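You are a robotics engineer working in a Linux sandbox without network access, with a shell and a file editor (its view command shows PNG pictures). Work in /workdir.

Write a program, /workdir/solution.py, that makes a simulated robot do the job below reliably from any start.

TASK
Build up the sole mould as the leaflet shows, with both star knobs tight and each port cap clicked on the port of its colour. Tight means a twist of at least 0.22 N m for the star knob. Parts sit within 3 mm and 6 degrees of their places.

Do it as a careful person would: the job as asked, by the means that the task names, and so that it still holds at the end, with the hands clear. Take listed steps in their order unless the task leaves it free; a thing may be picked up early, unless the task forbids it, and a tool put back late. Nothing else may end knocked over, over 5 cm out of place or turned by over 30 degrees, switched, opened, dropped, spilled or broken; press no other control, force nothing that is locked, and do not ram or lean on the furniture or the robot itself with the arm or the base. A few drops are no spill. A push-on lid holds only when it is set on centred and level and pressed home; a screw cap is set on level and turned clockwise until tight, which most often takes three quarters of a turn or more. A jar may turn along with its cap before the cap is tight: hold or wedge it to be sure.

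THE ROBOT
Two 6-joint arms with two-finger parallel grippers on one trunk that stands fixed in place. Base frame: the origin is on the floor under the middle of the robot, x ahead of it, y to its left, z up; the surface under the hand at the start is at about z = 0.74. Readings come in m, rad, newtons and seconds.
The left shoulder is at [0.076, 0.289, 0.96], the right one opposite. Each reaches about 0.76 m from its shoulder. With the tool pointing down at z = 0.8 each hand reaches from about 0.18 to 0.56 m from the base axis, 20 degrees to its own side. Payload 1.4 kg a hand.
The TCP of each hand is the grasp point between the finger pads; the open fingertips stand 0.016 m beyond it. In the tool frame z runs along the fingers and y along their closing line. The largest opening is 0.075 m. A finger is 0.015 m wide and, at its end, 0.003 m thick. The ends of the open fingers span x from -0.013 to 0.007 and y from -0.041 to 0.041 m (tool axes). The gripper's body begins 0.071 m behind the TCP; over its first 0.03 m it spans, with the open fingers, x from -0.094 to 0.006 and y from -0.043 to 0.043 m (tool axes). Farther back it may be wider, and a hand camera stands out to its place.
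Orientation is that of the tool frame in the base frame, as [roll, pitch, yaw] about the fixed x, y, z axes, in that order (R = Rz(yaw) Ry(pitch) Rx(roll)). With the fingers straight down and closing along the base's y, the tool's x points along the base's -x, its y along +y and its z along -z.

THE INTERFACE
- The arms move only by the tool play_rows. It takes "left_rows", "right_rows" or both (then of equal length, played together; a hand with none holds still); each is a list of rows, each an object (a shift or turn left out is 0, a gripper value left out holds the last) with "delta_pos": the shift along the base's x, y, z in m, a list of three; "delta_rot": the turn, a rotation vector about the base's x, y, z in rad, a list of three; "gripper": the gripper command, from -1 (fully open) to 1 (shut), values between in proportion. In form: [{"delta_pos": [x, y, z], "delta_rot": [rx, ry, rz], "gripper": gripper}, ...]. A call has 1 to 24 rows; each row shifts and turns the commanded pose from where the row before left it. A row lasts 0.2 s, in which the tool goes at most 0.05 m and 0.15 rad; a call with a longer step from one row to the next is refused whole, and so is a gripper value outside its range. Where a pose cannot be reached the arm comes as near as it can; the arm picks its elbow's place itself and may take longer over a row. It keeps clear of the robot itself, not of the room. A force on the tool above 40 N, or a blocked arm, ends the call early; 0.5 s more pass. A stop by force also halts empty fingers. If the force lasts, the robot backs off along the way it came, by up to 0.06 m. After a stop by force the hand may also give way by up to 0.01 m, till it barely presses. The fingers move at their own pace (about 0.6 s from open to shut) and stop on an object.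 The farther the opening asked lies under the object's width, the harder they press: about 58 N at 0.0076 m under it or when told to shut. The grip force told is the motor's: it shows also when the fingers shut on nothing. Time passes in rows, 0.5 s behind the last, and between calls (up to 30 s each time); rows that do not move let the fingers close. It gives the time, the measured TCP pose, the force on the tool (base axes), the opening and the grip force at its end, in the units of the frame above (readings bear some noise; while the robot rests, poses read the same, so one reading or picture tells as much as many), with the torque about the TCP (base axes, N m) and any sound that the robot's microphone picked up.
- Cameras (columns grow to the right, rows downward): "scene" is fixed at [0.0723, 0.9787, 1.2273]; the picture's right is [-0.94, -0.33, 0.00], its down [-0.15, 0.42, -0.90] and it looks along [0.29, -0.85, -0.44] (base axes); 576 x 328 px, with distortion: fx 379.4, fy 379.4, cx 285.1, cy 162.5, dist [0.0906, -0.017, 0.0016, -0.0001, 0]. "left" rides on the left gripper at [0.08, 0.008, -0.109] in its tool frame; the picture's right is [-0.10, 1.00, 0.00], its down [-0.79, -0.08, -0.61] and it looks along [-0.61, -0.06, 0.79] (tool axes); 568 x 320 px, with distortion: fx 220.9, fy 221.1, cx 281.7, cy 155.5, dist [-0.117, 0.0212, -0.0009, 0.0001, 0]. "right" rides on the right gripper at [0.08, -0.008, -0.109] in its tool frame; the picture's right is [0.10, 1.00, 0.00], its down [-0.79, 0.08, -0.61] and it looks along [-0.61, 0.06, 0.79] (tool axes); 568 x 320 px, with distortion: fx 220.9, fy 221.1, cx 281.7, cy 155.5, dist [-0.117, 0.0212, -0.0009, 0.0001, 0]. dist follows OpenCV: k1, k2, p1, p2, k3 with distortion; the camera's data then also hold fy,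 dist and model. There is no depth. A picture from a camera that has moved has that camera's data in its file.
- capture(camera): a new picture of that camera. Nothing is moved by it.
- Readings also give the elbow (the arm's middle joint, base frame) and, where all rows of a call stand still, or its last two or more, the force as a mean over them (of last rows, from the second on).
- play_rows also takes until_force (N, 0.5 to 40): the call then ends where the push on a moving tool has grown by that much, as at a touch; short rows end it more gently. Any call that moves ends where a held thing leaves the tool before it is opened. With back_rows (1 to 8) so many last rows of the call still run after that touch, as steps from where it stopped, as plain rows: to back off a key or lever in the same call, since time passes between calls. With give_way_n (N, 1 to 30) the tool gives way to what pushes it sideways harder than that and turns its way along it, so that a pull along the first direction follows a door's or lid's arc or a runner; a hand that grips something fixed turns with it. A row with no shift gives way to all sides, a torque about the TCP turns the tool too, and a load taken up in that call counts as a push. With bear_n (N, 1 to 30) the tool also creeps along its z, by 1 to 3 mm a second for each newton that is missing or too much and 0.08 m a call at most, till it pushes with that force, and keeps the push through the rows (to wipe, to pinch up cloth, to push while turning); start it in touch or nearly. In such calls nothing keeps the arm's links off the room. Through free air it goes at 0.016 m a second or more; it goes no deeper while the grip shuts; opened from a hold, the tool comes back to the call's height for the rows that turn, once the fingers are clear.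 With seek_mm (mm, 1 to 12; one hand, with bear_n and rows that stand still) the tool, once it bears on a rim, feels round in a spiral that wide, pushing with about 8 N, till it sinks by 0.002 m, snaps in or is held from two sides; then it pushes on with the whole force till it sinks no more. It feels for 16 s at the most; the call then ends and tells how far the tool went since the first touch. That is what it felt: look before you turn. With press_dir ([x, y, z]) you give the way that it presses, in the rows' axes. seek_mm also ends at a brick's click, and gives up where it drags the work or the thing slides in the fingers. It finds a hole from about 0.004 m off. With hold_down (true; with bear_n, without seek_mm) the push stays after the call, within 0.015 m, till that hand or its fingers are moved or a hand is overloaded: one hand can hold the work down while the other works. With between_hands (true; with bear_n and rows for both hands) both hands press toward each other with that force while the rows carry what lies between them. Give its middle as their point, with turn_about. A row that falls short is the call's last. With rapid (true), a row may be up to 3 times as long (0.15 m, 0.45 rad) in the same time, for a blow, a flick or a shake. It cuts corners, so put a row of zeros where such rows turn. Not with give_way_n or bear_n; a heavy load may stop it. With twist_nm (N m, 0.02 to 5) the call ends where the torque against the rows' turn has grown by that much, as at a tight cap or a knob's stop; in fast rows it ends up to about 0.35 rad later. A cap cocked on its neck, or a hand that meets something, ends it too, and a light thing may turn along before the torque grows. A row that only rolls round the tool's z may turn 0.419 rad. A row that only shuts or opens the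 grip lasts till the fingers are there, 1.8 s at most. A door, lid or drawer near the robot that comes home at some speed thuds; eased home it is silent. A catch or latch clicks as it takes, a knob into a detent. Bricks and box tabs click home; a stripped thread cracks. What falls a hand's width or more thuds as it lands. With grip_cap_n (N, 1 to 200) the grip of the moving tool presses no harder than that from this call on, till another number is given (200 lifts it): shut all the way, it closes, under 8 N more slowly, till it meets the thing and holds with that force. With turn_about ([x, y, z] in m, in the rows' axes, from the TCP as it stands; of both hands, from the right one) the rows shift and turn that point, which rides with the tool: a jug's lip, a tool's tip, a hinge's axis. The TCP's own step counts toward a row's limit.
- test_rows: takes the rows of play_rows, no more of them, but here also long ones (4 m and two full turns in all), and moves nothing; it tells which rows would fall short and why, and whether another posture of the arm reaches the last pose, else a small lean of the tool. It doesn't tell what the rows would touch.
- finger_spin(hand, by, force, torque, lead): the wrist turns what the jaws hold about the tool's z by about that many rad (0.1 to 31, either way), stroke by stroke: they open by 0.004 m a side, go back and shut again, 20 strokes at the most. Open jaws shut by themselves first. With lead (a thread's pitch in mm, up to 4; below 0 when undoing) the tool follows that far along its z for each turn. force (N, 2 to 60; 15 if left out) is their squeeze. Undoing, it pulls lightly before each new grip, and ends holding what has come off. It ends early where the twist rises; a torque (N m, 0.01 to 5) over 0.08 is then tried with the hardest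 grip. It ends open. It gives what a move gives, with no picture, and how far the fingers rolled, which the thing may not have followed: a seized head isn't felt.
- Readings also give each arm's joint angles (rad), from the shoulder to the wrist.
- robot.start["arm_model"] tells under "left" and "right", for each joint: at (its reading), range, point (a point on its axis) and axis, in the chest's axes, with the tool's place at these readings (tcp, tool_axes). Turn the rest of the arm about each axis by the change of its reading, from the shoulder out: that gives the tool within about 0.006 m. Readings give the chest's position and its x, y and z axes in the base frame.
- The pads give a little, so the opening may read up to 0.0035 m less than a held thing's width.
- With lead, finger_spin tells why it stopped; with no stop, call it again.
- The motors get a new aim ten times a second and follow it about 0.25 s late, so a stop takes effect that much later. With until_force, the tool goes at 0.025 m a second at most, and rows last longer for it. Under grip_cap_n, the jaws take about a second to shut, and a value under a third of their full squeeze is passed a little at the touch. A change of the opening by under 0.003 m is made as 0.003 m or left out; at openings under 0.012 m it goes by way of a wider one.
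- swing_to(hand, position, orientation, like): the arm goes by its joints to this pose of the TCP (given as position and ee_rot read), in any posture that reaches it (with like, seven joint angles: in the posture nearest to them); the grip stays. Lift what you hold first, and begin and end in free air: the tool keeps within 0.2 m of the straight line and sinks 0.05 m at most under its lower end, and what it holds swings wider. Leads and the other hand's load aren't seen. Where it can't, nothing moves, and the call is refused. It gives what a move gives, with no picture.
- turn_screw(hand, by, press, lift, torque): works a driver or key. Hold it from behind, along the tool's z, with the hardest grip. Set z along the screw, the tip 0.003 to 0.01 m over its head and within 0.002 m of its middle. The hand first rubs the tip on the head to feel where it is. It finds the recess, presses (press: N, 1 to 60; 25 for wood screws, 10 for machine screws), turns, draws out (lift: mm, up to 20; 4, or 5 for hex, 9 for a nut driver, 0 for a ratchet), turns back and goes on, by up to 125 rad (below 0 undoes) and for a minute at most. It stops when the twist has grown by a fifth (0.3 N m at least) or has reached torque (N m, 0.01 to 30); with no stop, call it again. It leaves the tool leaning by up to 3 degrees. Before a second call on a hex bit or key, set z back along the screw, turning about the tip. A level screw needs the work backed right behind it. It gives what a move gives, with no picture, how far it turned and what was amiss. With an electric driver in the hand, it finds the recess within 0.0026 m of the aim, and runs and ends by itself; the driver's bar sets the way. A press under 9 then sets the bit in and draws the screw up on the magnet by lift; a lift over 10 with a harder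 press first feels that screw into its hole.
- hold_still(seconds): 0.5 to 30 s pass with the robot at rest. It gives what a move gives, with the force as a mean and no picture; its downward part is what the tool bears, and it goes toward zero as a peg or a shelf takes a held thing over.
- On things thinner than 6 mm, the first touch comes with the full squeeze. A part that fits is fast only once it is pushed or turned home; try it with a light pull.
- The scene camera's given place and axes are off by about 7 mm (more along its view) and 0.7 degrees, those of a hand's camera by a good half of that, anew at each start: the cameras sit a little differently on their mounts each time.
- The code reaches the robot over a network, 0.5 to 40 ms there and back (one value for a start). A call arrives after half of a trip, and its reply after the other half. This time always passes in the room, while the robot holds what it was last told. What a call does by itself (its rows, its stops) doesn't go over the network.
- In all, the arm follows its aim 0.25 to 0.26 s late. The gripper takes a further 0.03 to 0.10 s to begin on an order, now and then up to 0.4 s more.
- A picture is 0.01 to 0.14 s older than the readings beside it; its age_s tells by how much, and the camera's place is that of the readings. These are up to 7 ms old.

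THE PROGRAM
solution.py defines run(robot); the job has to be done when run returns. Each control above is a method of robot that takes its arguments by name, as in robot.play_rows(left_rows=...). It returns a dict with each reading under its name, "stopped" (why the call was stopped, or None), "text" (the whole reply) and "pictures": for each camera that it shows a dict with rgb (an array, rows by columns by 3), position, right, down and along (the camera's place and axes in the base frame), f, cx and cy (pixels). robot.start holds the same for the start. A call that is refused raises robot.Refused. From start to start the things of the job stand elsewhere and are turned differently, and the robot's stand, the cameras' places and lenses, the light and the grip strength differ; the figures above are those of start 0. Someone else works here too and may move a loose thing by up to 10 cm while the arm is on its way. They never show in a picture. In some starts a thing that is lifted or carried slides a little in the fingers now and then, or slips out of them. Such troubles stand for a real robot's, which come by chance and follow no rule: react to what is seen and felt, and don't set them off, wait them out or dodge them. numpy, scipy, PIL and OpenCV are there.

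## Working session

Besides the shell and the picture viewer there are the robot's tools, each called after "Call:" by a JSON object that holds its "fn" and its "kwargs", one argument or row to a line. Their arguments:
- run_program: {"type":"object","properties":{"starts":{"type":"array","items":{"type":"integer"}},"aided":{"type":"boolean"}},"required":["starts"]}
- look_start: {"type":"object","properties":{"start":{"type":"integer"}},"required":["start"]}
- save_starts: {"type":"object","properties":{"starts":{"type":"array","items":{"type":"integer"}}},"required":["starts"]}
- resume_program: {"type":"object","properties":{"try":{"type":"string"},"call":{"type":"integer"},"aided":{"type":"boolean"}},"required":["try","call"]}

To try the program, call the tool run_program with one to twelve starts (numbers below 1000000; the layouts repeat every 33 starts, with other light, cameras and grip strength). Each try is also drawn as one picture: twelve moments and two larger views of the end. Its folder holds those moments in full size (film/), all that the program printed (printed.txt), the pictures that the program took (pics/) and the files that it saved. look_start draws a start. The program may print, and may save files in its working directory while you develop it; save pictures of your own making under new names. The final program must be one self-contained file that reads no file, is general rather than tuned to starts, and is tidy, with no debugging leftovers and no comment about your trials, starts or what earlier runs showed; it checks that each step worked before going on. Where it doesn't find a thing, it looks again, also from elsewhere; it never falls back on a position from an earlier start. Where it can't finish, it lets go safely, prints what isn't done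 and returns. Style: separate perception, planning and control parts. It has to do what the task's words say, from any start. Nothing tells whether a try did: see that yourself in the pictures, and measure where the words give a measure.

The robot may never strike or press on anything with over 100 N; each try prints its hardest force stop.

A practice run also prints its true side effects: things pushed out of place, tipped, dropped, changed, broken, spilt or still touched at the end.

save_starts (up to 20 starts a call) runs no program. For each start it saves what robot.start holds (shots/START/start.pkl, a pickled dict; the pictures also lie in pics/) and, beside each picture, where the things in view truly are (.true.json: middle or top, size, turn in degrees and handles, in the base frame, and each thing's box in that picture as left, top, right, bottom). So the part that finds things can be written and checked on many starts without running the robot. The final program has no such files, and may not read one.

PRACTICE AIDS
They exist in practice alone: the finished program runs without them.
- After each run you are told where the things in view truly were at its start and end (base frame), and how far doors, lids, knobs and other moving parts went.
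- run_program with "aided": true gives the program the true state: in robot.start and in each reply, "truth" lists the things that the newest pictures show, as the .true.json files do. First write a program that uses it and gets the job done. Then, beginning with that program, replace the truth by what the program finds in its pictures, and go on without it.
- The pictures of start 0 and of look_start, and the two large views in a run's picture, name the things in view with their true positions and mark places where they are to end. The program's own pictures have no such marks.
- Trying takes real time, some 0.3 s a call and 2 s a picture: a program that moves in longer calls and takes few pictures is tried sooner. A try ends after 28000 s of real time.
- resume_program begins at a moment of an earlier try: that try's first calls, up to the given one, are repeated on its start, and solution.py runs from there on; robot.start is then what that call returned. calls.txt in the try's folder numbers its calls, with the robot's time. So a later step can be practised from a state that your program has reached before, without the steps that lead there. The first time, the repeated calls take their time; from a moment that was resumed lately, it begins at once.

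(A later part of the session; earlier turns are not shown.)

```bash
cd /workdir; wc -l src/*; cat build.sh; cat src/a_geometry.py src/b_robot.py src/c_mould.py
```

```text
   159 src/a_geometry.py
   178 src/b_robot.py
   218 src/c_mould.py
   351 src/d_vision.py
   556 src/e_scene.py
   299 src/f_planning.py
   200 src/g_control.py
   493 src/h_job.py
  2454 total
#!/bin/bash
cd /workdir; cat src/*.py > sol.py
"""Builds up the sole mould with two arms and their hand cameras.

The file has five parts: geometry, models (robot and mould), perception, planning and control,
followed by the job itself. Lengths are metres unless multiplied by MM; poses are 4x4 matrices.
"""
import copy
import functools
import itertools
from collections import namedtuple

import cv2
import numpy as np
from scipy.interpolate import CubicSpline
from scipy.spatial import ConvexHull
from scipy.spatial.transform import Rotation

MM = 1e-3
DEG = np.pi / 180
HANDS = ('left', 'right')
TABLE = 0.74


class Trouble(Exception):
    """A step did not work out."""


# ======================================================================================
# Geometry
# ======================================================================================

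def pose(rotation=np.eye(3), position=(0, 0, 0)):
    T = np.eye(4)
    T[:3, :3], T[:3, 3] = rotation, position
    return T


def shift(x=0., y=0., z=0.):
    return pose(position=(x, y, z))


def turn(axis, angle):
    """Rotation about the x (0), y (1) or z (2) axis."""
    T, i, j = np.eye(4), (axis + 1) % 3, (axis + 2) % 3
    T[i, i] = T[j, j] = np.cos(angle)
    T[j, i], T[i, j] = np.sin(angle), -np.sin(angle)
    return T


def flat(x, y, z, yaw):
    return shift(x, y, z) @ turn(2, yaw)


def yaw_of(T):
    return np.arctan2(T[1, 0], T[0, 0])


def lean_of(T):
    """Angle between a frame's z axis and the vertical."""
    return np.arccos(np.clip(T[2, 2], -1, 1))


def inv(T):
    return pose(T[:3, :3].T, -T[:3, :3].T @ T[:3, 3])


def apply(T, points):
    return np.asarray(points, float) @ T[:3, :3].T + T[:3, 3]


def from_twist(v):
    return pose(cv2.Rodrigues(np.array(v[3:], float))[0], v[:3])


def to_twist(T):
    return np.r_[T[:3, 3], Rotation.from_matrix(T[:3, :3]).as_rotvec()]


def adjoint(T):
    """Carries a twist (shift, turn) from frame T into T's parent frame."""
    R, (x, y, z) = T[:3, :3], T[:3, 3]
    A = np.zeros((6, 6))
    A[:3, :3] = A[3:, 3:] = R
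    A[:3, 3:] = np.array([[0, -z, y], [z, 0, -x], [-y, x, 0]]) @ R
    return A


def difference(goal, T):
    """Shift and rotation vector, both in the parent's axes, that take T to goal."""
    return np.r_[goal[:3, 3] - T[:3, 3], to_twist(goal @ inv(T))[3:]]


def displaced(T, step):
    """The inverse of difference()."""
    return pose(from_twist(step)[:3, :3] @ T[:3, :3], T[:3, 3] + step[:3])


def spread(mm, degrees):
    """Covariance of a twist from standard deviations, one or three of each kind."""
    return np.diag(np.r_[np.ones(3) * mm * MM, np.ones(3) * degrees * DEG] ** 2)


def unit(v):
    return v / (np.linalg.norm(v, axis=-1, keepdims=True) + 1e-12)


def norm(v):
    return np.linalg.norm(v, axis=-1)


def circle(x, y, radius, n=16):
    a = np.arange(n) * 2 * np.pi / n
    return np.c_[x + radius * np.cos(a), y + radius * np.sin(a)]


def box(x0, x1, y0, y1):
    return np.array([(x0, y0), (x1, y0), (x1, y1), (x0, y1)], float)


def along(points, step, closed=True):
    """Points about one step apart on a polyline, with their tangents."""
    points = np.asarray(points, float)
    ends = np.roll(points, -1, 0) if closed else points[1:]
    samples = [(a + (b - a) * (k + .5) / n, unit(b - a)) for a, b in zip(points, ends)
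               for n in [max(1, round(norm(b - a) / step))] for k in range(n)]
    return np.array([s[0] for s in samples]), np.array([s[1] for s in samples])


class Solids:
    """A union of convex solids, each given as planes n.x + d <= 0."""

    def __init__(self, pieces):
        self.pieces = list(pieces)
        self.planes = np.vstack(self.pieces) if self.pieces else np.array([[0, 0, 1, 1e3]])
        self.firsts = np.cumsum([0] + [len(p) for p in self.pieces[:-1]])

    def __add__(self, other):
        return Solids(self.pieces + other.pieces)

    def placed(self, T, grown=0.):
        return Solids(p @ inv(T) - (0, 0, 0, grown) for p in self.pieces)

    def distance(self, points):
        """A lower bound of each point's distance; negative inside."""
        heights = points @ self.planes[:, :3].T + self.planes[:, 3]
        return np.maximum.reduceat(heights, self.firsts, axis=-1).min(-1)

    def hide(self, points, eye):
        """Whether the straight way from each point to the eye passes through a solid."""
        here = points @ self.planes[:, :3].T + self.planes[:, 3]
        rate = self.planes @ np.r_[eye, 1] - here + 1e-12
        crossing = -here / rate
        enters = np.maximum.reduceat(np.where(rate < 0, crossing, 0), self.firsts, axis=1)
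        leaves = np.minimum.reduceat(np.where(rate > 0, crossing, 1), self.firsts, axis=1)
        return (np.maximum(enters, 0) < np.minimum(leaves, 1)).any(1)


def hull(points):
    """The planes of the convex hull of some points."""
    return np.unique(ConvexHull(points).equations.round(7), axis=0)


# ======================================================================================
# Models
# ======================================================================================

class Shape:
    """A rigid body: solids for clearance and occlusion, edges for fitting. Built in mm."""

    def __init__(self):
        self.solids = Solids([])
        self.corners = []
        self.edges = np.zeros((0, 13))      # point, tangent, both face normals, crease shows
        self.barrels = []                   # x, y, radius, bottom, top of round sides

    def solid(self, corners):
        self.corners.append(np.array(corners) * MM)
        self.solids += Solids([hull(self.corners[-1])])
        return self

    def edge(self, points, tangents, one, other, crease):
        n = len(points)
        faces = [np.broadcast_to(f, (n, 3)) for f in (one, other)]
        self.edges = np.vstack([self.edges, np.c_[points * MM, tangents, *faces, np.full(n, crease)]])
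        return self

    def rim(self, outline, z, step, up=1, crease=True, closed=True):
        """The edge of a level face; the outline runs anticlockwise round the material."""
        points, tangents = along(np.c_[outline, np.full(len(outline), z)], step, closed)
        return self.edge(points, tangents, (0, 0, up), np.cross(tangents, (0, 0, 1)), crease)

    def hole(self, x, y, radius, z, up=1):
        return self.rim(circle(x, y, radius * 1.035, 12)[::-1], z, 99, up)

    def block(self, outline, bottom, top):
        return self.solid([(*p, z) for p in outline for z in (bottom, top)])

    def prism(self, outline, bottom, top, step, crease=True):
        self.rim(outline, top, step, 1, crease).rim(outline, bottom, step, -1, crease)
        return self.block(outline, bottom, top)

    def cylinder(self, radius, bottom, top, lower=(0, 0), upper=(0, 0), x=0, y=0):
        """A cylinder whose ends may be chamfered, each by a width and a height."""
        profile = [(0, bottom), (radius - lower[0], bottom), (radius, bottom + lower[1]),
                   (radius, top - upper[1]), (radius - upper[0], top), (0, top)]
        profile = np.array(list(dict.fromkeys(profile)), float)
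        normals, ring = unit(np.diff(profile, axis=0))[:, ::-1] * (1, -1), circle(0, 0, 1, 8 + 2 * int(radius))
        for (r, z), *faces in zip(profile[1:-1], normals, normals[1:]):
            self.edge(np.c_[r * ring + (x, y), z + 0 * ring[:, 0]], np.c_[ring[:, ::-1] * (-1, 1), 0 * ring[:, 0]],
                      *(np.c_[out * ring, up + 0 * ring[:, 0]] for out, up in faces), False)
        self.barrels.append(np.array([x, y, radius, bottom + lower[1], top - upper[1]]) * MM)
        return self.solid([(*p, z) for r, z in profile[1:-1] for p in circle(x, y, r, 10)])

    def outline(self, eye):
        """Points and tangents of the edges that an eye, given in the body's frame, can see."""
        e = self.edges
        one, other = (((eye - e[:, :3]) * e[:, k:k + 3]).sum(1) > 0 for k in (6, 9))
        rows = [e[(one != other) | (one & other & (e[:, 12] > 0)), :6]]
        for x, y, radius, bottom, top in self.barrels:
            away = eye[:2] - (x, y)
            if norm(away) > 1.5 * radius:
                n = max(1, int((top - bottom) / (3 * MM)))
                for side in (-1, 1):
                    a = np.arctan2(away[1], away[0]) + side * np.arccos(radius / norm(away))
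                    rows.append([(x + radius * np.cos(a), y + radius * np.sin(a),
                                  bottom + (top - bottom) * (k + .5) / n, 0, 0, 1) for k in range(n)])
        rows = np.vstack(rows)
        rows = rows[~self.solids.placed(np.eye(4), -0.5 * MM).hide(rows[:, :3], eye)]
        return rows[:, :3], rows[:, 3:]


# Sections of a finger in the tool frame: z, back x, front x, thickness (mm).
FINGER = np.array([(15.7, -4.4, 6.5, 2.8), (8.2, -11.4, 6.9, 4.2), (0, -18.4, 7, 5.5), (-10, -27, 7, 7.6),
                   (-20, -37, 7.3, 10.7), (-32, -49, 7.3, 15.9), (-45, -63, 7, 21.7), (-57, -97, 7, 24.4),
                   (-71, -97, 7, 24.4)])
PALM = box(-94, 8, -50, 50), -105, -66
OPEN = 75 * MM


def gripper_shape(width):
    """Fingers and palm at an opening, with the finger edges that the hand's camera sees."""
    shape, half = Shape(), width / MM / 2
    for side in (-1, 1):
        for a, b in ((0, 3), (3, 6), (6, 7), (7, 8)):
            shape.solid([(x, side * (half + t), z) for z, back, front, thick in FINGER[[a, b]]
                         for x in (back, front) for t in (0, thick)])
        outer = [(6.9, 3.1, 14), (6.8, 4.6, 6), (7.2, 5.8, -2), (6.5, 7.6, -10), (7.4, 10.7, -20),
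                 (7.3, 15.9, -32), (7, 21.7, -45)]
        inner = [(2.7, 0, 15.8), (-4.4, 0, 15.7), (-11.4, 0, 8.2), (-18.4, 0, -.1), (-24.1, 0, -11.4)]
        for line in (outer, inner, [(6.8, .6, 15.4), (6.9, 2.5, 15.4)]):
            points = (np.array(line) + (0, half, 0)) * (1, side, 1)
            shape.edge(*along(points, 3, False), (1, 0, 0), (1, 0, 0), True)
    return shape.block(*PALM)


@functools.lru_cache(32)
def gripper_skin(width):
    """Points on the fingers, the palm, the wrist and the camera, dense enough to test clearance with."""
    points, body = [], box(-97, 10, -46, 46)
    for z in (15.7, 12, 8, 4, 0, -5, -10, -16, -23, -30, -37, -45, -51, -57, -68):
        back, front, thick = (np.interp(-z, -FINGER[:, 0], FINGER[:, k]) for k in (1, 2, 3))
        corners = [(back, 0), (front, 0), (front, thick), (back, thick * (1 if z < -50 else .6))]
        section = np.vstack([corners, along(corners, 14)[0]]) + (0, width / MM / 2)
        points += [(x, side * y, z) for x, y in section for side in (-1, 1)]
    points += [(x, y, -66) for x in np.linspace(-98, 10, 10) for y in np.linspace(-45, 45, 9)]
    points += [(*p, z) for p in np.vstack([body, along(body, 16)[0]]) for z in (-85, -105)]
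    points += [(*p, z) for p in circle(-44, 0, 40, 14) for z in (-130, -160, -190)]
    points += [(x, y, z) for x, z in ((72, -112), (80, -106), (89, -100), (97, -109), (105, -120), (86, -136), (50, -116),
                                      (30, -116)) for y in (-22, -11, 0, 11, 22)]
    return np.array(points) * MM


class Linkage:
    """The nominal kinematics of one arm, in six joint angles."""
    AXES = (2, 1, 1, 1, 0, 2)
    LINKS = [shift(), shift(.02), shift(z=.264), shift(-.06, 0, .245), shift(z=.0741), shift()]
    TOOL = shift(.0444, 0, .1662)
    MASSES = ((1, (0, 0, .13), 1.2), (2, (-.05, 0, .13), 1.), (3, (0, 0, .04), .45),
              (4, (0, 0, .02), .4), (5, (0, 0, .07), .7))
    LOW = np.array([-1.9, -1.1, .5, -1.5, -1.3, -2.02])
    HIGH = np.array([1.9, 2., 2.85, 1.5, 1.3, 2.02])
    EASE = np.array([.3, .3, .45, .1, .3, .15])

    def __init__(self, hand, chest):
        self.origin = np.array(chest) + (.06, .3 if hand == 'left' else -.3, 0)

    def frames(self, q):
        """The frame of every joint, then that of the tool."""
        frames = [shift(*self.origin)]
        for link, axis, angle in zip(self.LINKS, self.AXES, q):
            frames.append(frames[-1] @ link @ turn(axis, angle))
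        return frames[1:] + [frames[-1] @ self.TOOL]

    def twists(self, frames):
        """What each joint's turning does, as columns in the base frame."""
        axes = np.array([F[:3, a] for F, a in zip(frames, self.AXES)])
        return np.c_[np.cross([F[:3, 3] for F in frames[:6]], axes), axes].T

    def gravity(self, q, load):
        """The joint torques that the arm's weight and a load at the TCP cause."""
        frames = self.frames(q)
        twists, torque = self.twists(frames), np.zeros(6)
        for k, centre, mass in self.MASSES + ((6, (0, 0, 0), load),):
            x, y, _ = apply(frames[k], centre)
            torque[:k + 1] += np.array([0, 0, -1, -y, x, 0]) @ twists[:, :k + 1] * 9.81 * mass
        return torque

    def angles(self, T):
        """Joint angles for one tool pose or a stack of them, limits aside; NaN out of reach."""
        R = T[..., :3, :3]
        x, y, z = np.moveaxis(T[..., :3, 3] - R @ self.TOOL[:3, 3] - self.origin, -1, 0)
        q0 = np.arctan2(y, x)
        radial = np.cos(q0)[..., None] * R[..., 0, :] + np.sin(q0)[..., None] * R[..., 1, :]
        across = np.cos(q0)[..., None] * R[..., 1, :] - np.sin(q0)[..., None] * R[..., 0, :]
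        pitch = np.arctan2(radial[..., 2], R[..., 2, 2]) % (2 * np.pi)
        upper, fore, wrist = self.LINKS[2][2, 3], self.LINKS[3][:3, 3], self.LINKS[4][2, 3]
        out = np.hypot(x, y) - self.LINKS[1][0, 3] - wrist * np.sin(pitch)
        up = z - wrist * np.cos(pitch)
        c = (out ** 2 + up ** 2 - upper ** 2 - fore @ fore) / (2 * upper * norm(fore))
        bend = np.arccos(np.where(abs(c) <= 1, c, np.nan))
        q1 = np.arctan2(out, up) - np.arctan2(norm(fore) * np.sin(bend), upper + norm(fore) * c)
        q2 = bend - np.arctan2(fore[0], fore[2])
        return np.stack([q0, q1, q2, pitch - q1 - q2, -np.arcsin(np.clip(across[..., 2], -1, 1)),
                         np.arctan2(across[..., 0], across[..., 1])], -1)

    def strain(self, q):
        """A cost for postures near a joint's limit or near full stretch; infinite beyond."""
        room = np.minimum(q - self.LOW, self.HIGH - q)
        cost = (np.maximum(1 - room / self.EASE, 0) ** 2).sum(-1)
        return np.where((room > 0).all(-1), cost, np.inf)


def tool_pose(position, yaw=0., tilt=0., roll=0.):
    """Fingers down, the camera towards the robot at yaw 0; tilt points them away from the camera."""
    return flat(*position, yaw) @ turn(1, np.pi - tilt) @ turn(0, roll)


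PLATFORM = Shape().block(box(-150, 170, -460, 460), 800, 872).block(box(-150, 115, -365, 365), 872, 1060)


BASE_HEIGHT, BOARD_HEIGHT = 22, 8
SOLE = np.array([(26.9, 28.8), (15.2, 27.4), (3.5, 25.7), (-8.2, 23.9), (-20, 22.9), (-31.8, 22.7), (-43.6, 22.3),
                 (-55.4, 21.1), (-66.3, 16.8), (-73.6, 7.8), (-74.8, -3.9), (-69.5, -14.2), (-59.4, -20.2),
                 (-47.8, -22.2), (-36, -22.9), (-24.2, -23.7), (-12.4, -24.7), (-.7, -26), (11.1, -27.6),
                 (22.8, -28.6), (34.6, -28.2), (46.3, -26.1), (57.3, -21.8), (66.7, -14.8), (73.3, -5),
                 (75.5, 6.5), (71.3, 17.3), (61.8, 24.1), (50.5, 27.4), (38.7, 28.8)])
PIN_HOLES = [(x, y) for x in (-80, 80) for y in (-42, 42)]
STUDS = [(-113, 0), (113, 0)]
PORTS = {'red': (-118, -56), 'blue': (118, -56)}
DOWELS = [(-62, 0), (-40, 0), (-18, 0), (12, 0), (34, 3), (60, 3)]
RACK_PINS, RACK_SPRUE, RACK_HEIGHT = [(115, y) for y in (100, 58, 16, -26)], (115, -85), 14


def smooth(outline, n):
    spline = CubicSpline(np.arange(len(outline) + 1), np.vstack([outline, outline[:1]]), bc_type='periodic')
    return spline(np.arange(n) * len(outline) / n)


def base_shape():
    """The mould base; its origin is the middle of its top, x runs from heel to toe."""
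    shape = Shape().prism(box(-135, 135, -75, 75), -20, 0, 6, crease=False).rim(smooth(SOLE, 90), .3, 99)
    for x, y in PIN_HOLES:
        shape.hole(x, y, 5.33, 0)
    for x, y in PORTS.values():
        shape.rim(circle(x, y, 13.72), .45, 99).block(circle(x, y, 4.8, 8), 0, 14)
    for x, y in STUDS:
        shape.block(circle(x, y, 4.3, 8), 0, 48)
    for x, y in DOWELS:
        shape.block(circle(x, y, 3.3, 6), 0, 9)
    return shape


def board_shape(depth, width):
    return Shape().prism(box(-depth / 2, depth / 2, -width / 2, width / 2), -BOARD_HEIGHT, 0, 8, crease=False)


def sole_outline(grown):
    points = smooth(SOLE, 400)
    return points + grown * unit(np.roll(points, -1, 0) - np.roll(points, 1, 0))[:, ::-1] * (1, -1)


def sole_side(side):
    """One long side of the inserts' outline, from heel to toe."""
    points = sole_outline(-.2)
    points = np.roll(points, -points[:, 0].argmin(), 0)
    tip = points[:, 0].argmax()
    return points[:tip + 1] if side < 0 else np.vstack([points[tip:], points[:1]])[::-1]


def resampled(line, step):
    lengths = np.r_[0, np.cumsum(norm(np.diff(line, axis=0)))]
    at = np.linspace(0, lengths[-1], max(2, round(lengths[-1] / step) + 1))
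    return np.c_[np.interp(at, lengths, line[:, 0]), np.interp(at, lengths, line[:, 1])]


def insert_shape(x0, x1, holes):
    """The piece of the sole between two cuts, centred between them."""
    sides = [sole_side(side) for side in (-1, 1)]
    sides = [np.c_[x, np.interp(x, *s.T)] for s in sides for x in [np.linspace(max(x0, s[0, 0]), min(x1, s[-1, 0]), 300)]]
    middle = np.array([(x0 + x1) / 2, 0])
    fine, coarse = (np.vstack([resampled(sides[0], step), resampled(sides[1], step)[::-1]]) - middle for step in (3, 14))
    fine = fine[norm(fine - np.roll(fine, 1, 0)) > .1]
    shape = Shape().rim(fine, 12, 3).rim(fine, 0, 3, -1).block(coarse, 0, 12)
    for x, y, radius in holes:
        shape.hole(x - middle[0], y, radius, 12).hole(x - middle[0], y, radius, 0, -1)
    return shape


def ring_shape(side):
    """The side ring on the base's -y or +y side; its origin lies midway between its holes."""
    points = sole_outline(1.1)
    points = np.roll(points, -np.argmax(points[:, 1] * side < 0), 0)
    curve = resampled(points[points[:, 1] * side > .25], 4)[::-1]
    outline = np.vstack([curve, np.array([(94.9, .25), (94.9, 54.87), (-94.9, 54.87), (-94.9, .25)]) * side]) - (0, 42 * side)
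    shape = Shape().rim(outline, 24, 4).rim(outline, 0, 8, -1)
    steps = np.vstack([(-95 * side, .25 * side), resampled(curve, 16), (95 * side, .25 * side)]) - (0, 42 * side)
    for a, b in zip(steps, steps[1:]):
        shape.block([a, b, (b[0], 13 * side), (a[0], 13 * side)], 0, 24)
    for x in (-80, 80):
        shape.hole(x, 0, 5.5, 24)
    return shape


def plate_shape():
    """The core plate; its origin is the middle of the face that rests on the rings."""
    half = np.array([(95, -55), (95, -15), (127, -15), (127, 15), (95, 15), (95, 55)])
    shape = Shape().rim(np.vstack([half, -half]), 8, 6).rim(np.vstack([half, -half]), 0, 12, -1)
    shape.block(box(-95, 95, -55, 55), 0, 8).block(box(-127, 127, -15, 15), 0, 8).block(SOLE[::3] * .9, -8, 0)
    for x, y, radius in [(*p, 5.5) for p in PIN_HOLES] + [(*p, 4.6) for p in STUDS] + [(50, 0, 6.3)]:
        shape.hole(x, y, radius, 8)
    shape.prism(box(-39.5, 21, -7.7, 7.7), 21.2, 35, 3, crease=False)
    return shape.block(box(-39, -29, -5, 5), 8, 21).block(box(9, 19, -5, 5), 8, 21)


def knob_shape():
    shape, arc = Shape().cylinder(9, 0, 11, (.5, .5)), np.linspace(-75, 75, 6) * DEG
    centres = circle(0, 0, 10, 5)
    outline = np.array([c + 8.15 * np.array([np.cos(k * 72 * DEG + a), np.sin(k * 72 * DEG + a)])
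                        for k, c in enumerate(centres) for a in arc])
    shape.rim(outline, 24.4, 99, 1, False).rim(outline, 11.6, 99, -1, False)
    for centre in centres:
        shape.barrels.append(np.r_[centre, 8, 11.6, 24.4] * MM)
        shape.block(circle(*centre, 8, 8), 11, 25)
    return shape.block(centres, 11, 25).hole(0, 0, 4, 0, -1)


def leaflet_shape():
    """The leaflet on its stand, as steps; its origin is the middle of its lower edge."""
    shape = Shape()
    for k in range(15):
        shape.block(box(10 * k - 4, 170, -216, 216), 0, 20 * k + 22)
    return shape


class Kind:
    """What the parts of one kind have in common.

    symmetry: how many turns about its z axis look alike (0: round). rests: the pitches, in degrees,
    at which it can lie on a level surface. grips: across which faces it is held, as middle, axis of the
    closing line, and width. leeway: how far it may lean when it is let go and still right itself.
    props: how high above the surface it may lie. ends: the heights of the end with a spot in its middle and of
    the plain end, and a radius outside that spot. painted: which of its solids have the paint.
    """

    def __init__(self, shape, paint, symmetry, rests, grips, mass=0., leeway=0, props=(0,), ends=None, slotted=False,
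                 painted=slice(None), bore=0):
        self.shape, self.paint, self.symmetry, self.mass = shape, paint, symmetry, mass
        self.leeway, self.props, self.ends, self.slotted = leeway * DEG, np.array(props) * MM, ends, slotted
        self.rests, self.bore = np.array(rests) * DEG, bore * MM
        lines = {'x': turn(2, np.pi / 2), 'y': np.eye(4), 'z': turn(0, np.pi / 2)}
        self.grips = [(shift(*np.array(middle) * MM) @ lines[axis], width * MM) for middle, axis, width in grips]
        self.corners = np.vstack(shape.corners)
        self.middle = (self.corners.min(0) + self.corners.max(0)) / 2
        self.radius = norm(self.corners - self.middle).max()
        self.body = np.vstack([.7 * corners + .3 * corners.mean(0) for corners in shape.corners[painted]])

    def accepts(self, find, margin=0.):
        return find.paint > .4 and find.share > (.78 if self.paint == 'metal' else .48) + margin

    def resting(self, x, y, level, yaw, pitch):
        """Its pose when it lies with its middle over a point."""
        R = turn(2, yaw) @ turn(1, -pitch)
        middle = apply(R, self.middle)
        return shift(x - middle[0], y - middle[1], level - apply(R, self.corners)[:, 2].min()) @ R

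    def yaws(self, pitch, step):
        """The turns about the vertical that look different at that pitch."""
        repeats = self.symmetry if abs(np.sin(pitch)) < .1 else 1
        return np.arange(0, 2 * np.pi / repeats - 1e-6, step) if repeats else [0.]


def round_grips(width, heights, length=None):
    """Grips across a round part at some heights, and from end to end."""
    return [((0, 0, z), 'y', width) for z in heights] + ([((0, 0, length / 2), 'z', length)] if length else [])


def cap_kind(colour):
    shape = Shape().cylinder(8.85, 0, 23.2, upper=(.6, .6)).hole(0, 0, 4.85, 0, -1)
    return Kind(shape, colour, 0, (0, 90, 180), round_grips(17.7, (13, 17), 23.2), leeway=18, ends=(0, 23.2, 6.8))


KINDS = {
    'heel': Kind(insert_shape(-76.5, -28.5, [(-62, 0, 3.4), (-40, 0, 3.4)]), 'metal', 1, (0,),
                 [((9, 0, 7), 'y', 44.5), ((.7, -1, 7), 'x', 46.5)], slotted=True),
    'waist': Kind(insert_shape(-27.5, 21.5, [(-18, 0, 3.4), (-3, 0, 7.35), (12, 0, 3.4)]), 'metal', 1, (0,),
                  [((0, -.3, 7), 'y', 52), ((0, 0, 7), 'x', 49)], slotted=True, bore=24),
    'toe': Kind(insert_shape(22.5, 76.5, [(34, 3, 3.4), (60, 3, 3.4)]), 'metal', 1, (0,),
                [((-13, .4, 7), 'y', 57), ((-.6, 4, 7), 'x', 52.8)], slotted=True),
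    'vent': Kind(Shape().cylinder(6.95, 0, 13.2, (1, 1), (.5, .5)).rim(circle(0, 0, 3.6, 10), 13.2, 99), 'brass', 0, (0, 90, 180),
                 round_grips(13.8, (4, 7, 10), 13.2), leeway=22, ends=(13.2, 0, 5.2)),
    'pin': Kind(Shape().cylinder(5, 0, 58, (1.3, 2), (1.5, 3)), 'steel', 0, (0, 90), round_grips(10, (34, 44), 58)),
    'outer ring': Kind(ring_shape(-1), 'metal', 1, (0,), [((0, 1.7, 19), 'y', 29.5)], mass=.45),
    'inner ring': Kind(ring_shape(1), 'metal', 1, (0,), [((0, -2, 19), 'y', 30)], mass=.45),
    'plate': Kind(plate_shape(), 'metal', 1, (0,), [((0, 0, 28), 'y', 15.6), ((-9.2, 0, 28), 'x', 60.5)],
                  mass=.6, painted=slice(2), props=(5, 0)),
    'sprue': Kind(Shape().cylinder(5.9, 0, 8, (1.8, 1.8)).cylinder(12, 8, 22).hole(0, 0, 7, 22), 'brass', 0, (0, 50, 90, 180),
                  round_grips(24, (12, 15)) + [((4, 0, 11), 'z', 22)], leeway=8, bore=16),
    'collar': Kind(Shape().cylinder(11.9, 0, 8).hole(0, 0, 4.65, 8).hole(0, 0, 4.65, 0, -1), 'slate', 0, (0, 90),
                   round_grips(24, (5, 6)) + [((8, 0, 4), 'z', 8)], leeway=30, bore=14),
    'knob': Kind(knob_shape(), 'black', 5, (0, 58, 90, 180), [((.95, 0, 18), 'x', 34.1), ((2, 0, 18), 'y', 35), ((3, 0, 12.5), 'z', 25)],
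                 leeway=12, painted=slice(1, None)),
    'red cap': cap_kind('red'),
    'blue cap': cap_kind('blue'),
}
LEAFLET = leaflet_shape()
LANDMARKS = {
    'base': base_shape(),
    'parts board': board_shape(300, 260).block(box(99.5, 131.5, -120, 120), 0, RACK_HEIGHT),
    'plates board': board_shape(310, 270),
}

# The leaflet's steps: the kind of part and its seat on the base, then heights above that seat: where the part
# first touches, below which it is past all rims, and where it is let go.
class Step(namedtuple('Step', 'kind seat entry engaged release')):
    @property
    def fastened(self):
        return self.kind == 'knob' or self.kind.endswith('cap')

    @property
    def play(self):
        return self.entry + 2.5 * MM if self.kind == 'knob' else 3.5 * MM if self.fastened else 2.2 * MM


STEPS = [Step(kind, shift(*np.array(seat) * MM), *np.array(heights) * MM) for kind, seat, heights in [
    ('heel', (-52.5, 0, 0), (9, 4, 0)),
    ('waist', (-3, 0, 0), (12, 4.5, 0)),
    ('toe', (49.5, 0, 0), (12, 4.5, 0)),
    ('vent', (-3, 0, 0), (12, 8, 6.5)),
    *[('pin', (*hole, -16), (16, 9, 0)) for hole in PIN_HOLES],
    ('outer ring', (0, -42, 0), (42, 33, 0)),
    ('inner ring', (0, 42, 0), (42, 33, 0)),
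    ('plate', (0, 0, 24), (24, 20, 0)),
    ('sprue', (50, 0, 24), (8, 4, 0)),
    *[('collar', (*stud, 32), (16, 10, 0)) for stud in STUDS],
    *[('knob', (*stud, 40), (8, 5, 0)) for stud in STUDS],
    *[(colour + ' cap', (*port, 0), (14, 10, 0)) for colour, port in PORTS.items()]]]
```

```bash
cd /workdir; cat src/g_control.py
```

```text
# ======================================================================================
# Control
# ======================================================================================

class Dropped(Trouble):
    """The held part has left the fingers."""


def read_pose(reply, hand):
    return pose(Rotation.from_euler('xyz', reply[hand + '_ee_rot']).as_matrix(), reply[hand + '_position'])


def picture_pose(picture):
    left, _, right = np.linalg.svd(np.array([picture['right'], picture['down'], picture['along']], float).T)
    return pose(left @ right, picture['position'])


class Arm:
    """Moves one arm in the calibrated frame.

    In free air, rows are worked out from the readings, which takes up the sag. In touch with the work
    the joints serve as springs: the arm keeps count of its aim, and the aim's lead over the readings
    both sets and tells the forces.
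    """
    STIFFNESS = np.array([80., 80., 80., 10., 10., 10.])     # N m per rad
    STIR = 3.       # N

    def __init__(self, robot, hand, calibration):
        self.robot, self.hand, self.calibration = robot, hand, calibration
        self.linkage, self.reply = calibration.linkages[hand], robot.start
        self.load, self.held_width, self.aim, self.snapped = 0., None, None, False

    def note(self, *words):
        self.robot.note(*words)

    @property
    def posture(self):
        return self.linkage.angles(read_pose(self.reply, self.hand))

    @property
    def tool(self):
        return self.calibration.tool(self.hand, self.posture, self.load)

    @property
    def width(self):
        return self.reply[self.hand + '_grip_width']

    def posture_for(self, T):
        q = self.calibration.angles(self.hand, T, self.load)
        if not np.isfinite(q).all():
            raise Trouble(f'out of reach for the {self.hand} arm')
        return q

    def play(self, steps, opening=None, **options):
        """Plays steps (shift, rotation vector) as rows. Tells why it stopped early, if it did."""
        rows = [{'delta_pos': [float(v) for v in step[:3]], 'delta_rot': [float(v) for v in step[3:]]} for step in steps]
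        if opening is not None:
            rows[0]['gripper'] = float(1 - 2 * min(opening, OPEN) / OPEN)
        for first in range(0, len(rows), 24):
            self.reply = self.robot.play_rows(**{self.hand + '_rows': rows[first:first + 24]}, **options)
            self.snapped |= any(sound in self.reply['text'].partition('heard:')[2] for sound in ('snap', 'click'))
            if self.reply['stopped']:
                self.aim = None
            if self.held_width is not None and self.width < self.held_width - 5 * MM:
                raise Dropped('the part has slipped out')
            if self.reply['stopped']:
                return self.reply['stopped']
        return None

    # ---- in free air -----------------------------------------------------------------------

    def follow(self, postures, pace=1., opening=None):
        """Goes along straight lines in joint space through some postures."""
        postures, self.aim = [self.posture, *postures], None
        fine = np.vstack([np.linspace(a, b, 2 + int(norm(b - a) / .05))[:-1] for a, b in zip(postures, postures[1:])] + [postures[-1]])
        moves = np.array(self.steps_between(fine))
        times = np.r_[0, np.cumsum(np.maximum(norm(moves[:, :3]) / .046, norm(moves[:, 3:]) / .14) / pace + 1e-9)]
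        at = np.linspace(0, times[-1], 2 + int(times[-1]))
        stopped = self.play(self.steps_between(np.array([np.interp(at, times, column) for column in fine.T]).T), opening)
        if stopped:
            raise Trouble(f'the {self.hand} arm was stopped: {stopped}')

    def steps_between(self, postures):
        poses = [self.linkage.frames(q)[-1] for q in postures]
        return [difference(b, a) for a, b in zip(poses, poses[1:])]

    def line(self, T, stride=15 * MM):
        """Goes straight to a pose."""
        self.aim = None
        self.bear(T, stride=stride)
        self.aim = None

    def settle(self, T, tolerance=.5 * MM, tries=3):
        """Corrects the tool's place until it is near a pose; its height matters less. Gives the miss that is left."""
        for _ in range(tries):
            miss = difference(T, self.tool)
            if norm(miss[:3] * (1, 1, .3)) < tolerance and norm(miss[3:]) < tolerance / .07:
                break
            self.line(displaced(self.tool, .75 * miss))
        return norm(difference(T, self.tool)[:3] * (1, 1, .5))

    # ---- in touch ----------------------------------------------------------------------------

    def wound(self, T, force, at=None):
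        """The aim that holds the tool at a pose while it exerts a force at a point."""
        q = self.posture_for(T)
        twists = self.linkage.twists(self.calibration.true_frames(self.hand, q, 0))
        return q + np.r_[force, np.cross(T[:3, 3] if at is None else at, force)] @ twists / self.STIFFNESS

    def bear(self, T, push=0., at=None, stride=3 * MM):
        """Moves the aim to a pose, and beyond it for a push; the push counts from when the arm was last free."""
        start, self.aim = self.posture if self.aim is None else self.aim, self.wound(T, (0, 0, -push), at)
        step, = self.steps_between([start, self.aim])
        count = 1 + int(max(norm(step[:3]) / stride, norm(step[3:]) / min(.08, 10 * stride)))
        return self.play([step / count] * count)

    def lower(self, T, at, force, floor=-np.inf):
        """Lowers the tool towards a pose, or to a floor above it. Gives the height that is left, measured at a point.

        While it sticks it pushes harder, up to the force that a function allows at that height.
        """
        point, push = apply(inv(T), at), 0
        height = apply(self.tool, point)[2] - at[2]
        while height > floor + MM:
            stopped = self.bear(shift(z=max(height - 7 * MM, floor - MM, -3 * MM)) @ T, push, at)
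            before, height = height, apply(self.tool, point)[2] - at[2]
            self.note(f'    lower {push:.0f} N', show(difference(self.tool @ shift(*point), T @ shift(*point))), stopped or self.exerts(at)[2].round(1))
            if stopped or before - height < MM and push >= force(height):
                break
            push += (2 + push / 4) * (before - height < MM)
        return height

    def stir(self, T, at, bias):
        """Lowers the tool to a pose while it pushes this way and that, so that no rim holds the work up.

        The pushes act at a point and lean towards a bias, which is the last of them.
        """
        point, ways = apply(inv(T), at), np.c_[circle(0, 0, self.STIR, 8)[[0, 4, 2, 6, 1, 5, 3, 7]], np.zeros(8)]
        height, stalls = apply(self.tool, point)[2] - at[2], 0
        while height > MM and stalls < 2:
            drops = np.maximum(height - np.linspace(2, 10, len(ways)) * MM, -3 * MM)
            self.wind([self.wound(shift(z=z) @ T, bias + way, at + (0, 0, height)) for z, way in zip(drops, ways)])
            before, height = height, apply(self.tool, point)[2] - at[2]
            stalls = stalls + 1 if before - height < 1.5 * MM else 0
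            self.note('    stir', show(difference(self.tool @ shift(*point), T @ shift(*point))), self.aim is not None and self.exerts(at)[:3].round(1))
        self.wind([self.wound(shift(z=height + z) @ T, force, at) for z, force in ((0, 1.5 * bias), (-2 * MM, bias), (-2 * MM, 0 * bias))])

    def wind(self, aims):
        """Moves the aim through some postures, and dwells at each."""
        aims = [self.posture if self.aim is None else self.aim, *aims]
        self.aim = aims[-1]
        fine = [q for a, b in zip(aims, aims[1:]) for q in [*np.linspace(a, b, 3 + int(norm(b - a) / .2))[1:], b]]
        return self.play(self.steps_between([aims[0], *fine]))

    def sweep(self, poses, push=0., **options):
        """Moves the aim through some poses, one for each row."""
        aims = [self.posture if self.aim is None else self.aim] + [self.wound(T, (0, 0, -push)) for T in poses]
        self.aim = aims[-1]
        return self.play(self.steps_between(aims), **options)

    def twist(self, poses, torque):
        """Turns clockwise through some poses until the torque has grown by so much. Gives the angle, and whether it has."""
        before = yaw_of(self.tool)
        stopped = self.sweep(poses, 1., twist_nm=torque)
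        return (before - yaw_of(self.tool) + .5) % (2 * np.pi) - .5, 'torque' in (stopped or '')

    def is_held_down(self):
        """Whether the tool stays where it is under a light pull."""
        self.bear(self.tool)
        T = self.tool
        self.bear(shift(z=6 * MM) @ T, -2.)
        risen = self.tool[2, 3] - T[2, 3]
        self.note('    pull', risen * 1e3, self.exerts(T[:3, 3])[2], self.reply[self.hand + '_wrist_force'])
        self.bear(T)
        return risen < 3.5 * MM

    def exerts(self, at):
        """The force that the tool exerts, and its moment about a point."""
        twists = self.linkage.twists(self.calibration.true_frames(self.hand, self.posture, 0))
        return np.linalg.solve((adjoint(shift(*-at)) @ twists).T, self.STIFFNESS * (self.aim - self.posture))

    # ---- fingers and camera --------------------------------------------------------------------

    def hold(self, mass):
        """Takes note of a part of that mass between the fingers, or of none."""
        self.held_width, self.load, self.aim = None if mass is None else self.width, mass or 0., None

    def open(self, width=OPEN):
        self.hold(None)
        self.play([np.zeros(6)], width)

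    def close(self, force=60):
        self.play([np.zeros(6)], 0., grip_cap_n=force)
        return self.width

    def look(self):
        picture = self.robot.capture(camera=self.hand)['pictures'][self.hand]
        return View(picture, self.hand, self.posture, self.width, self.load)
```

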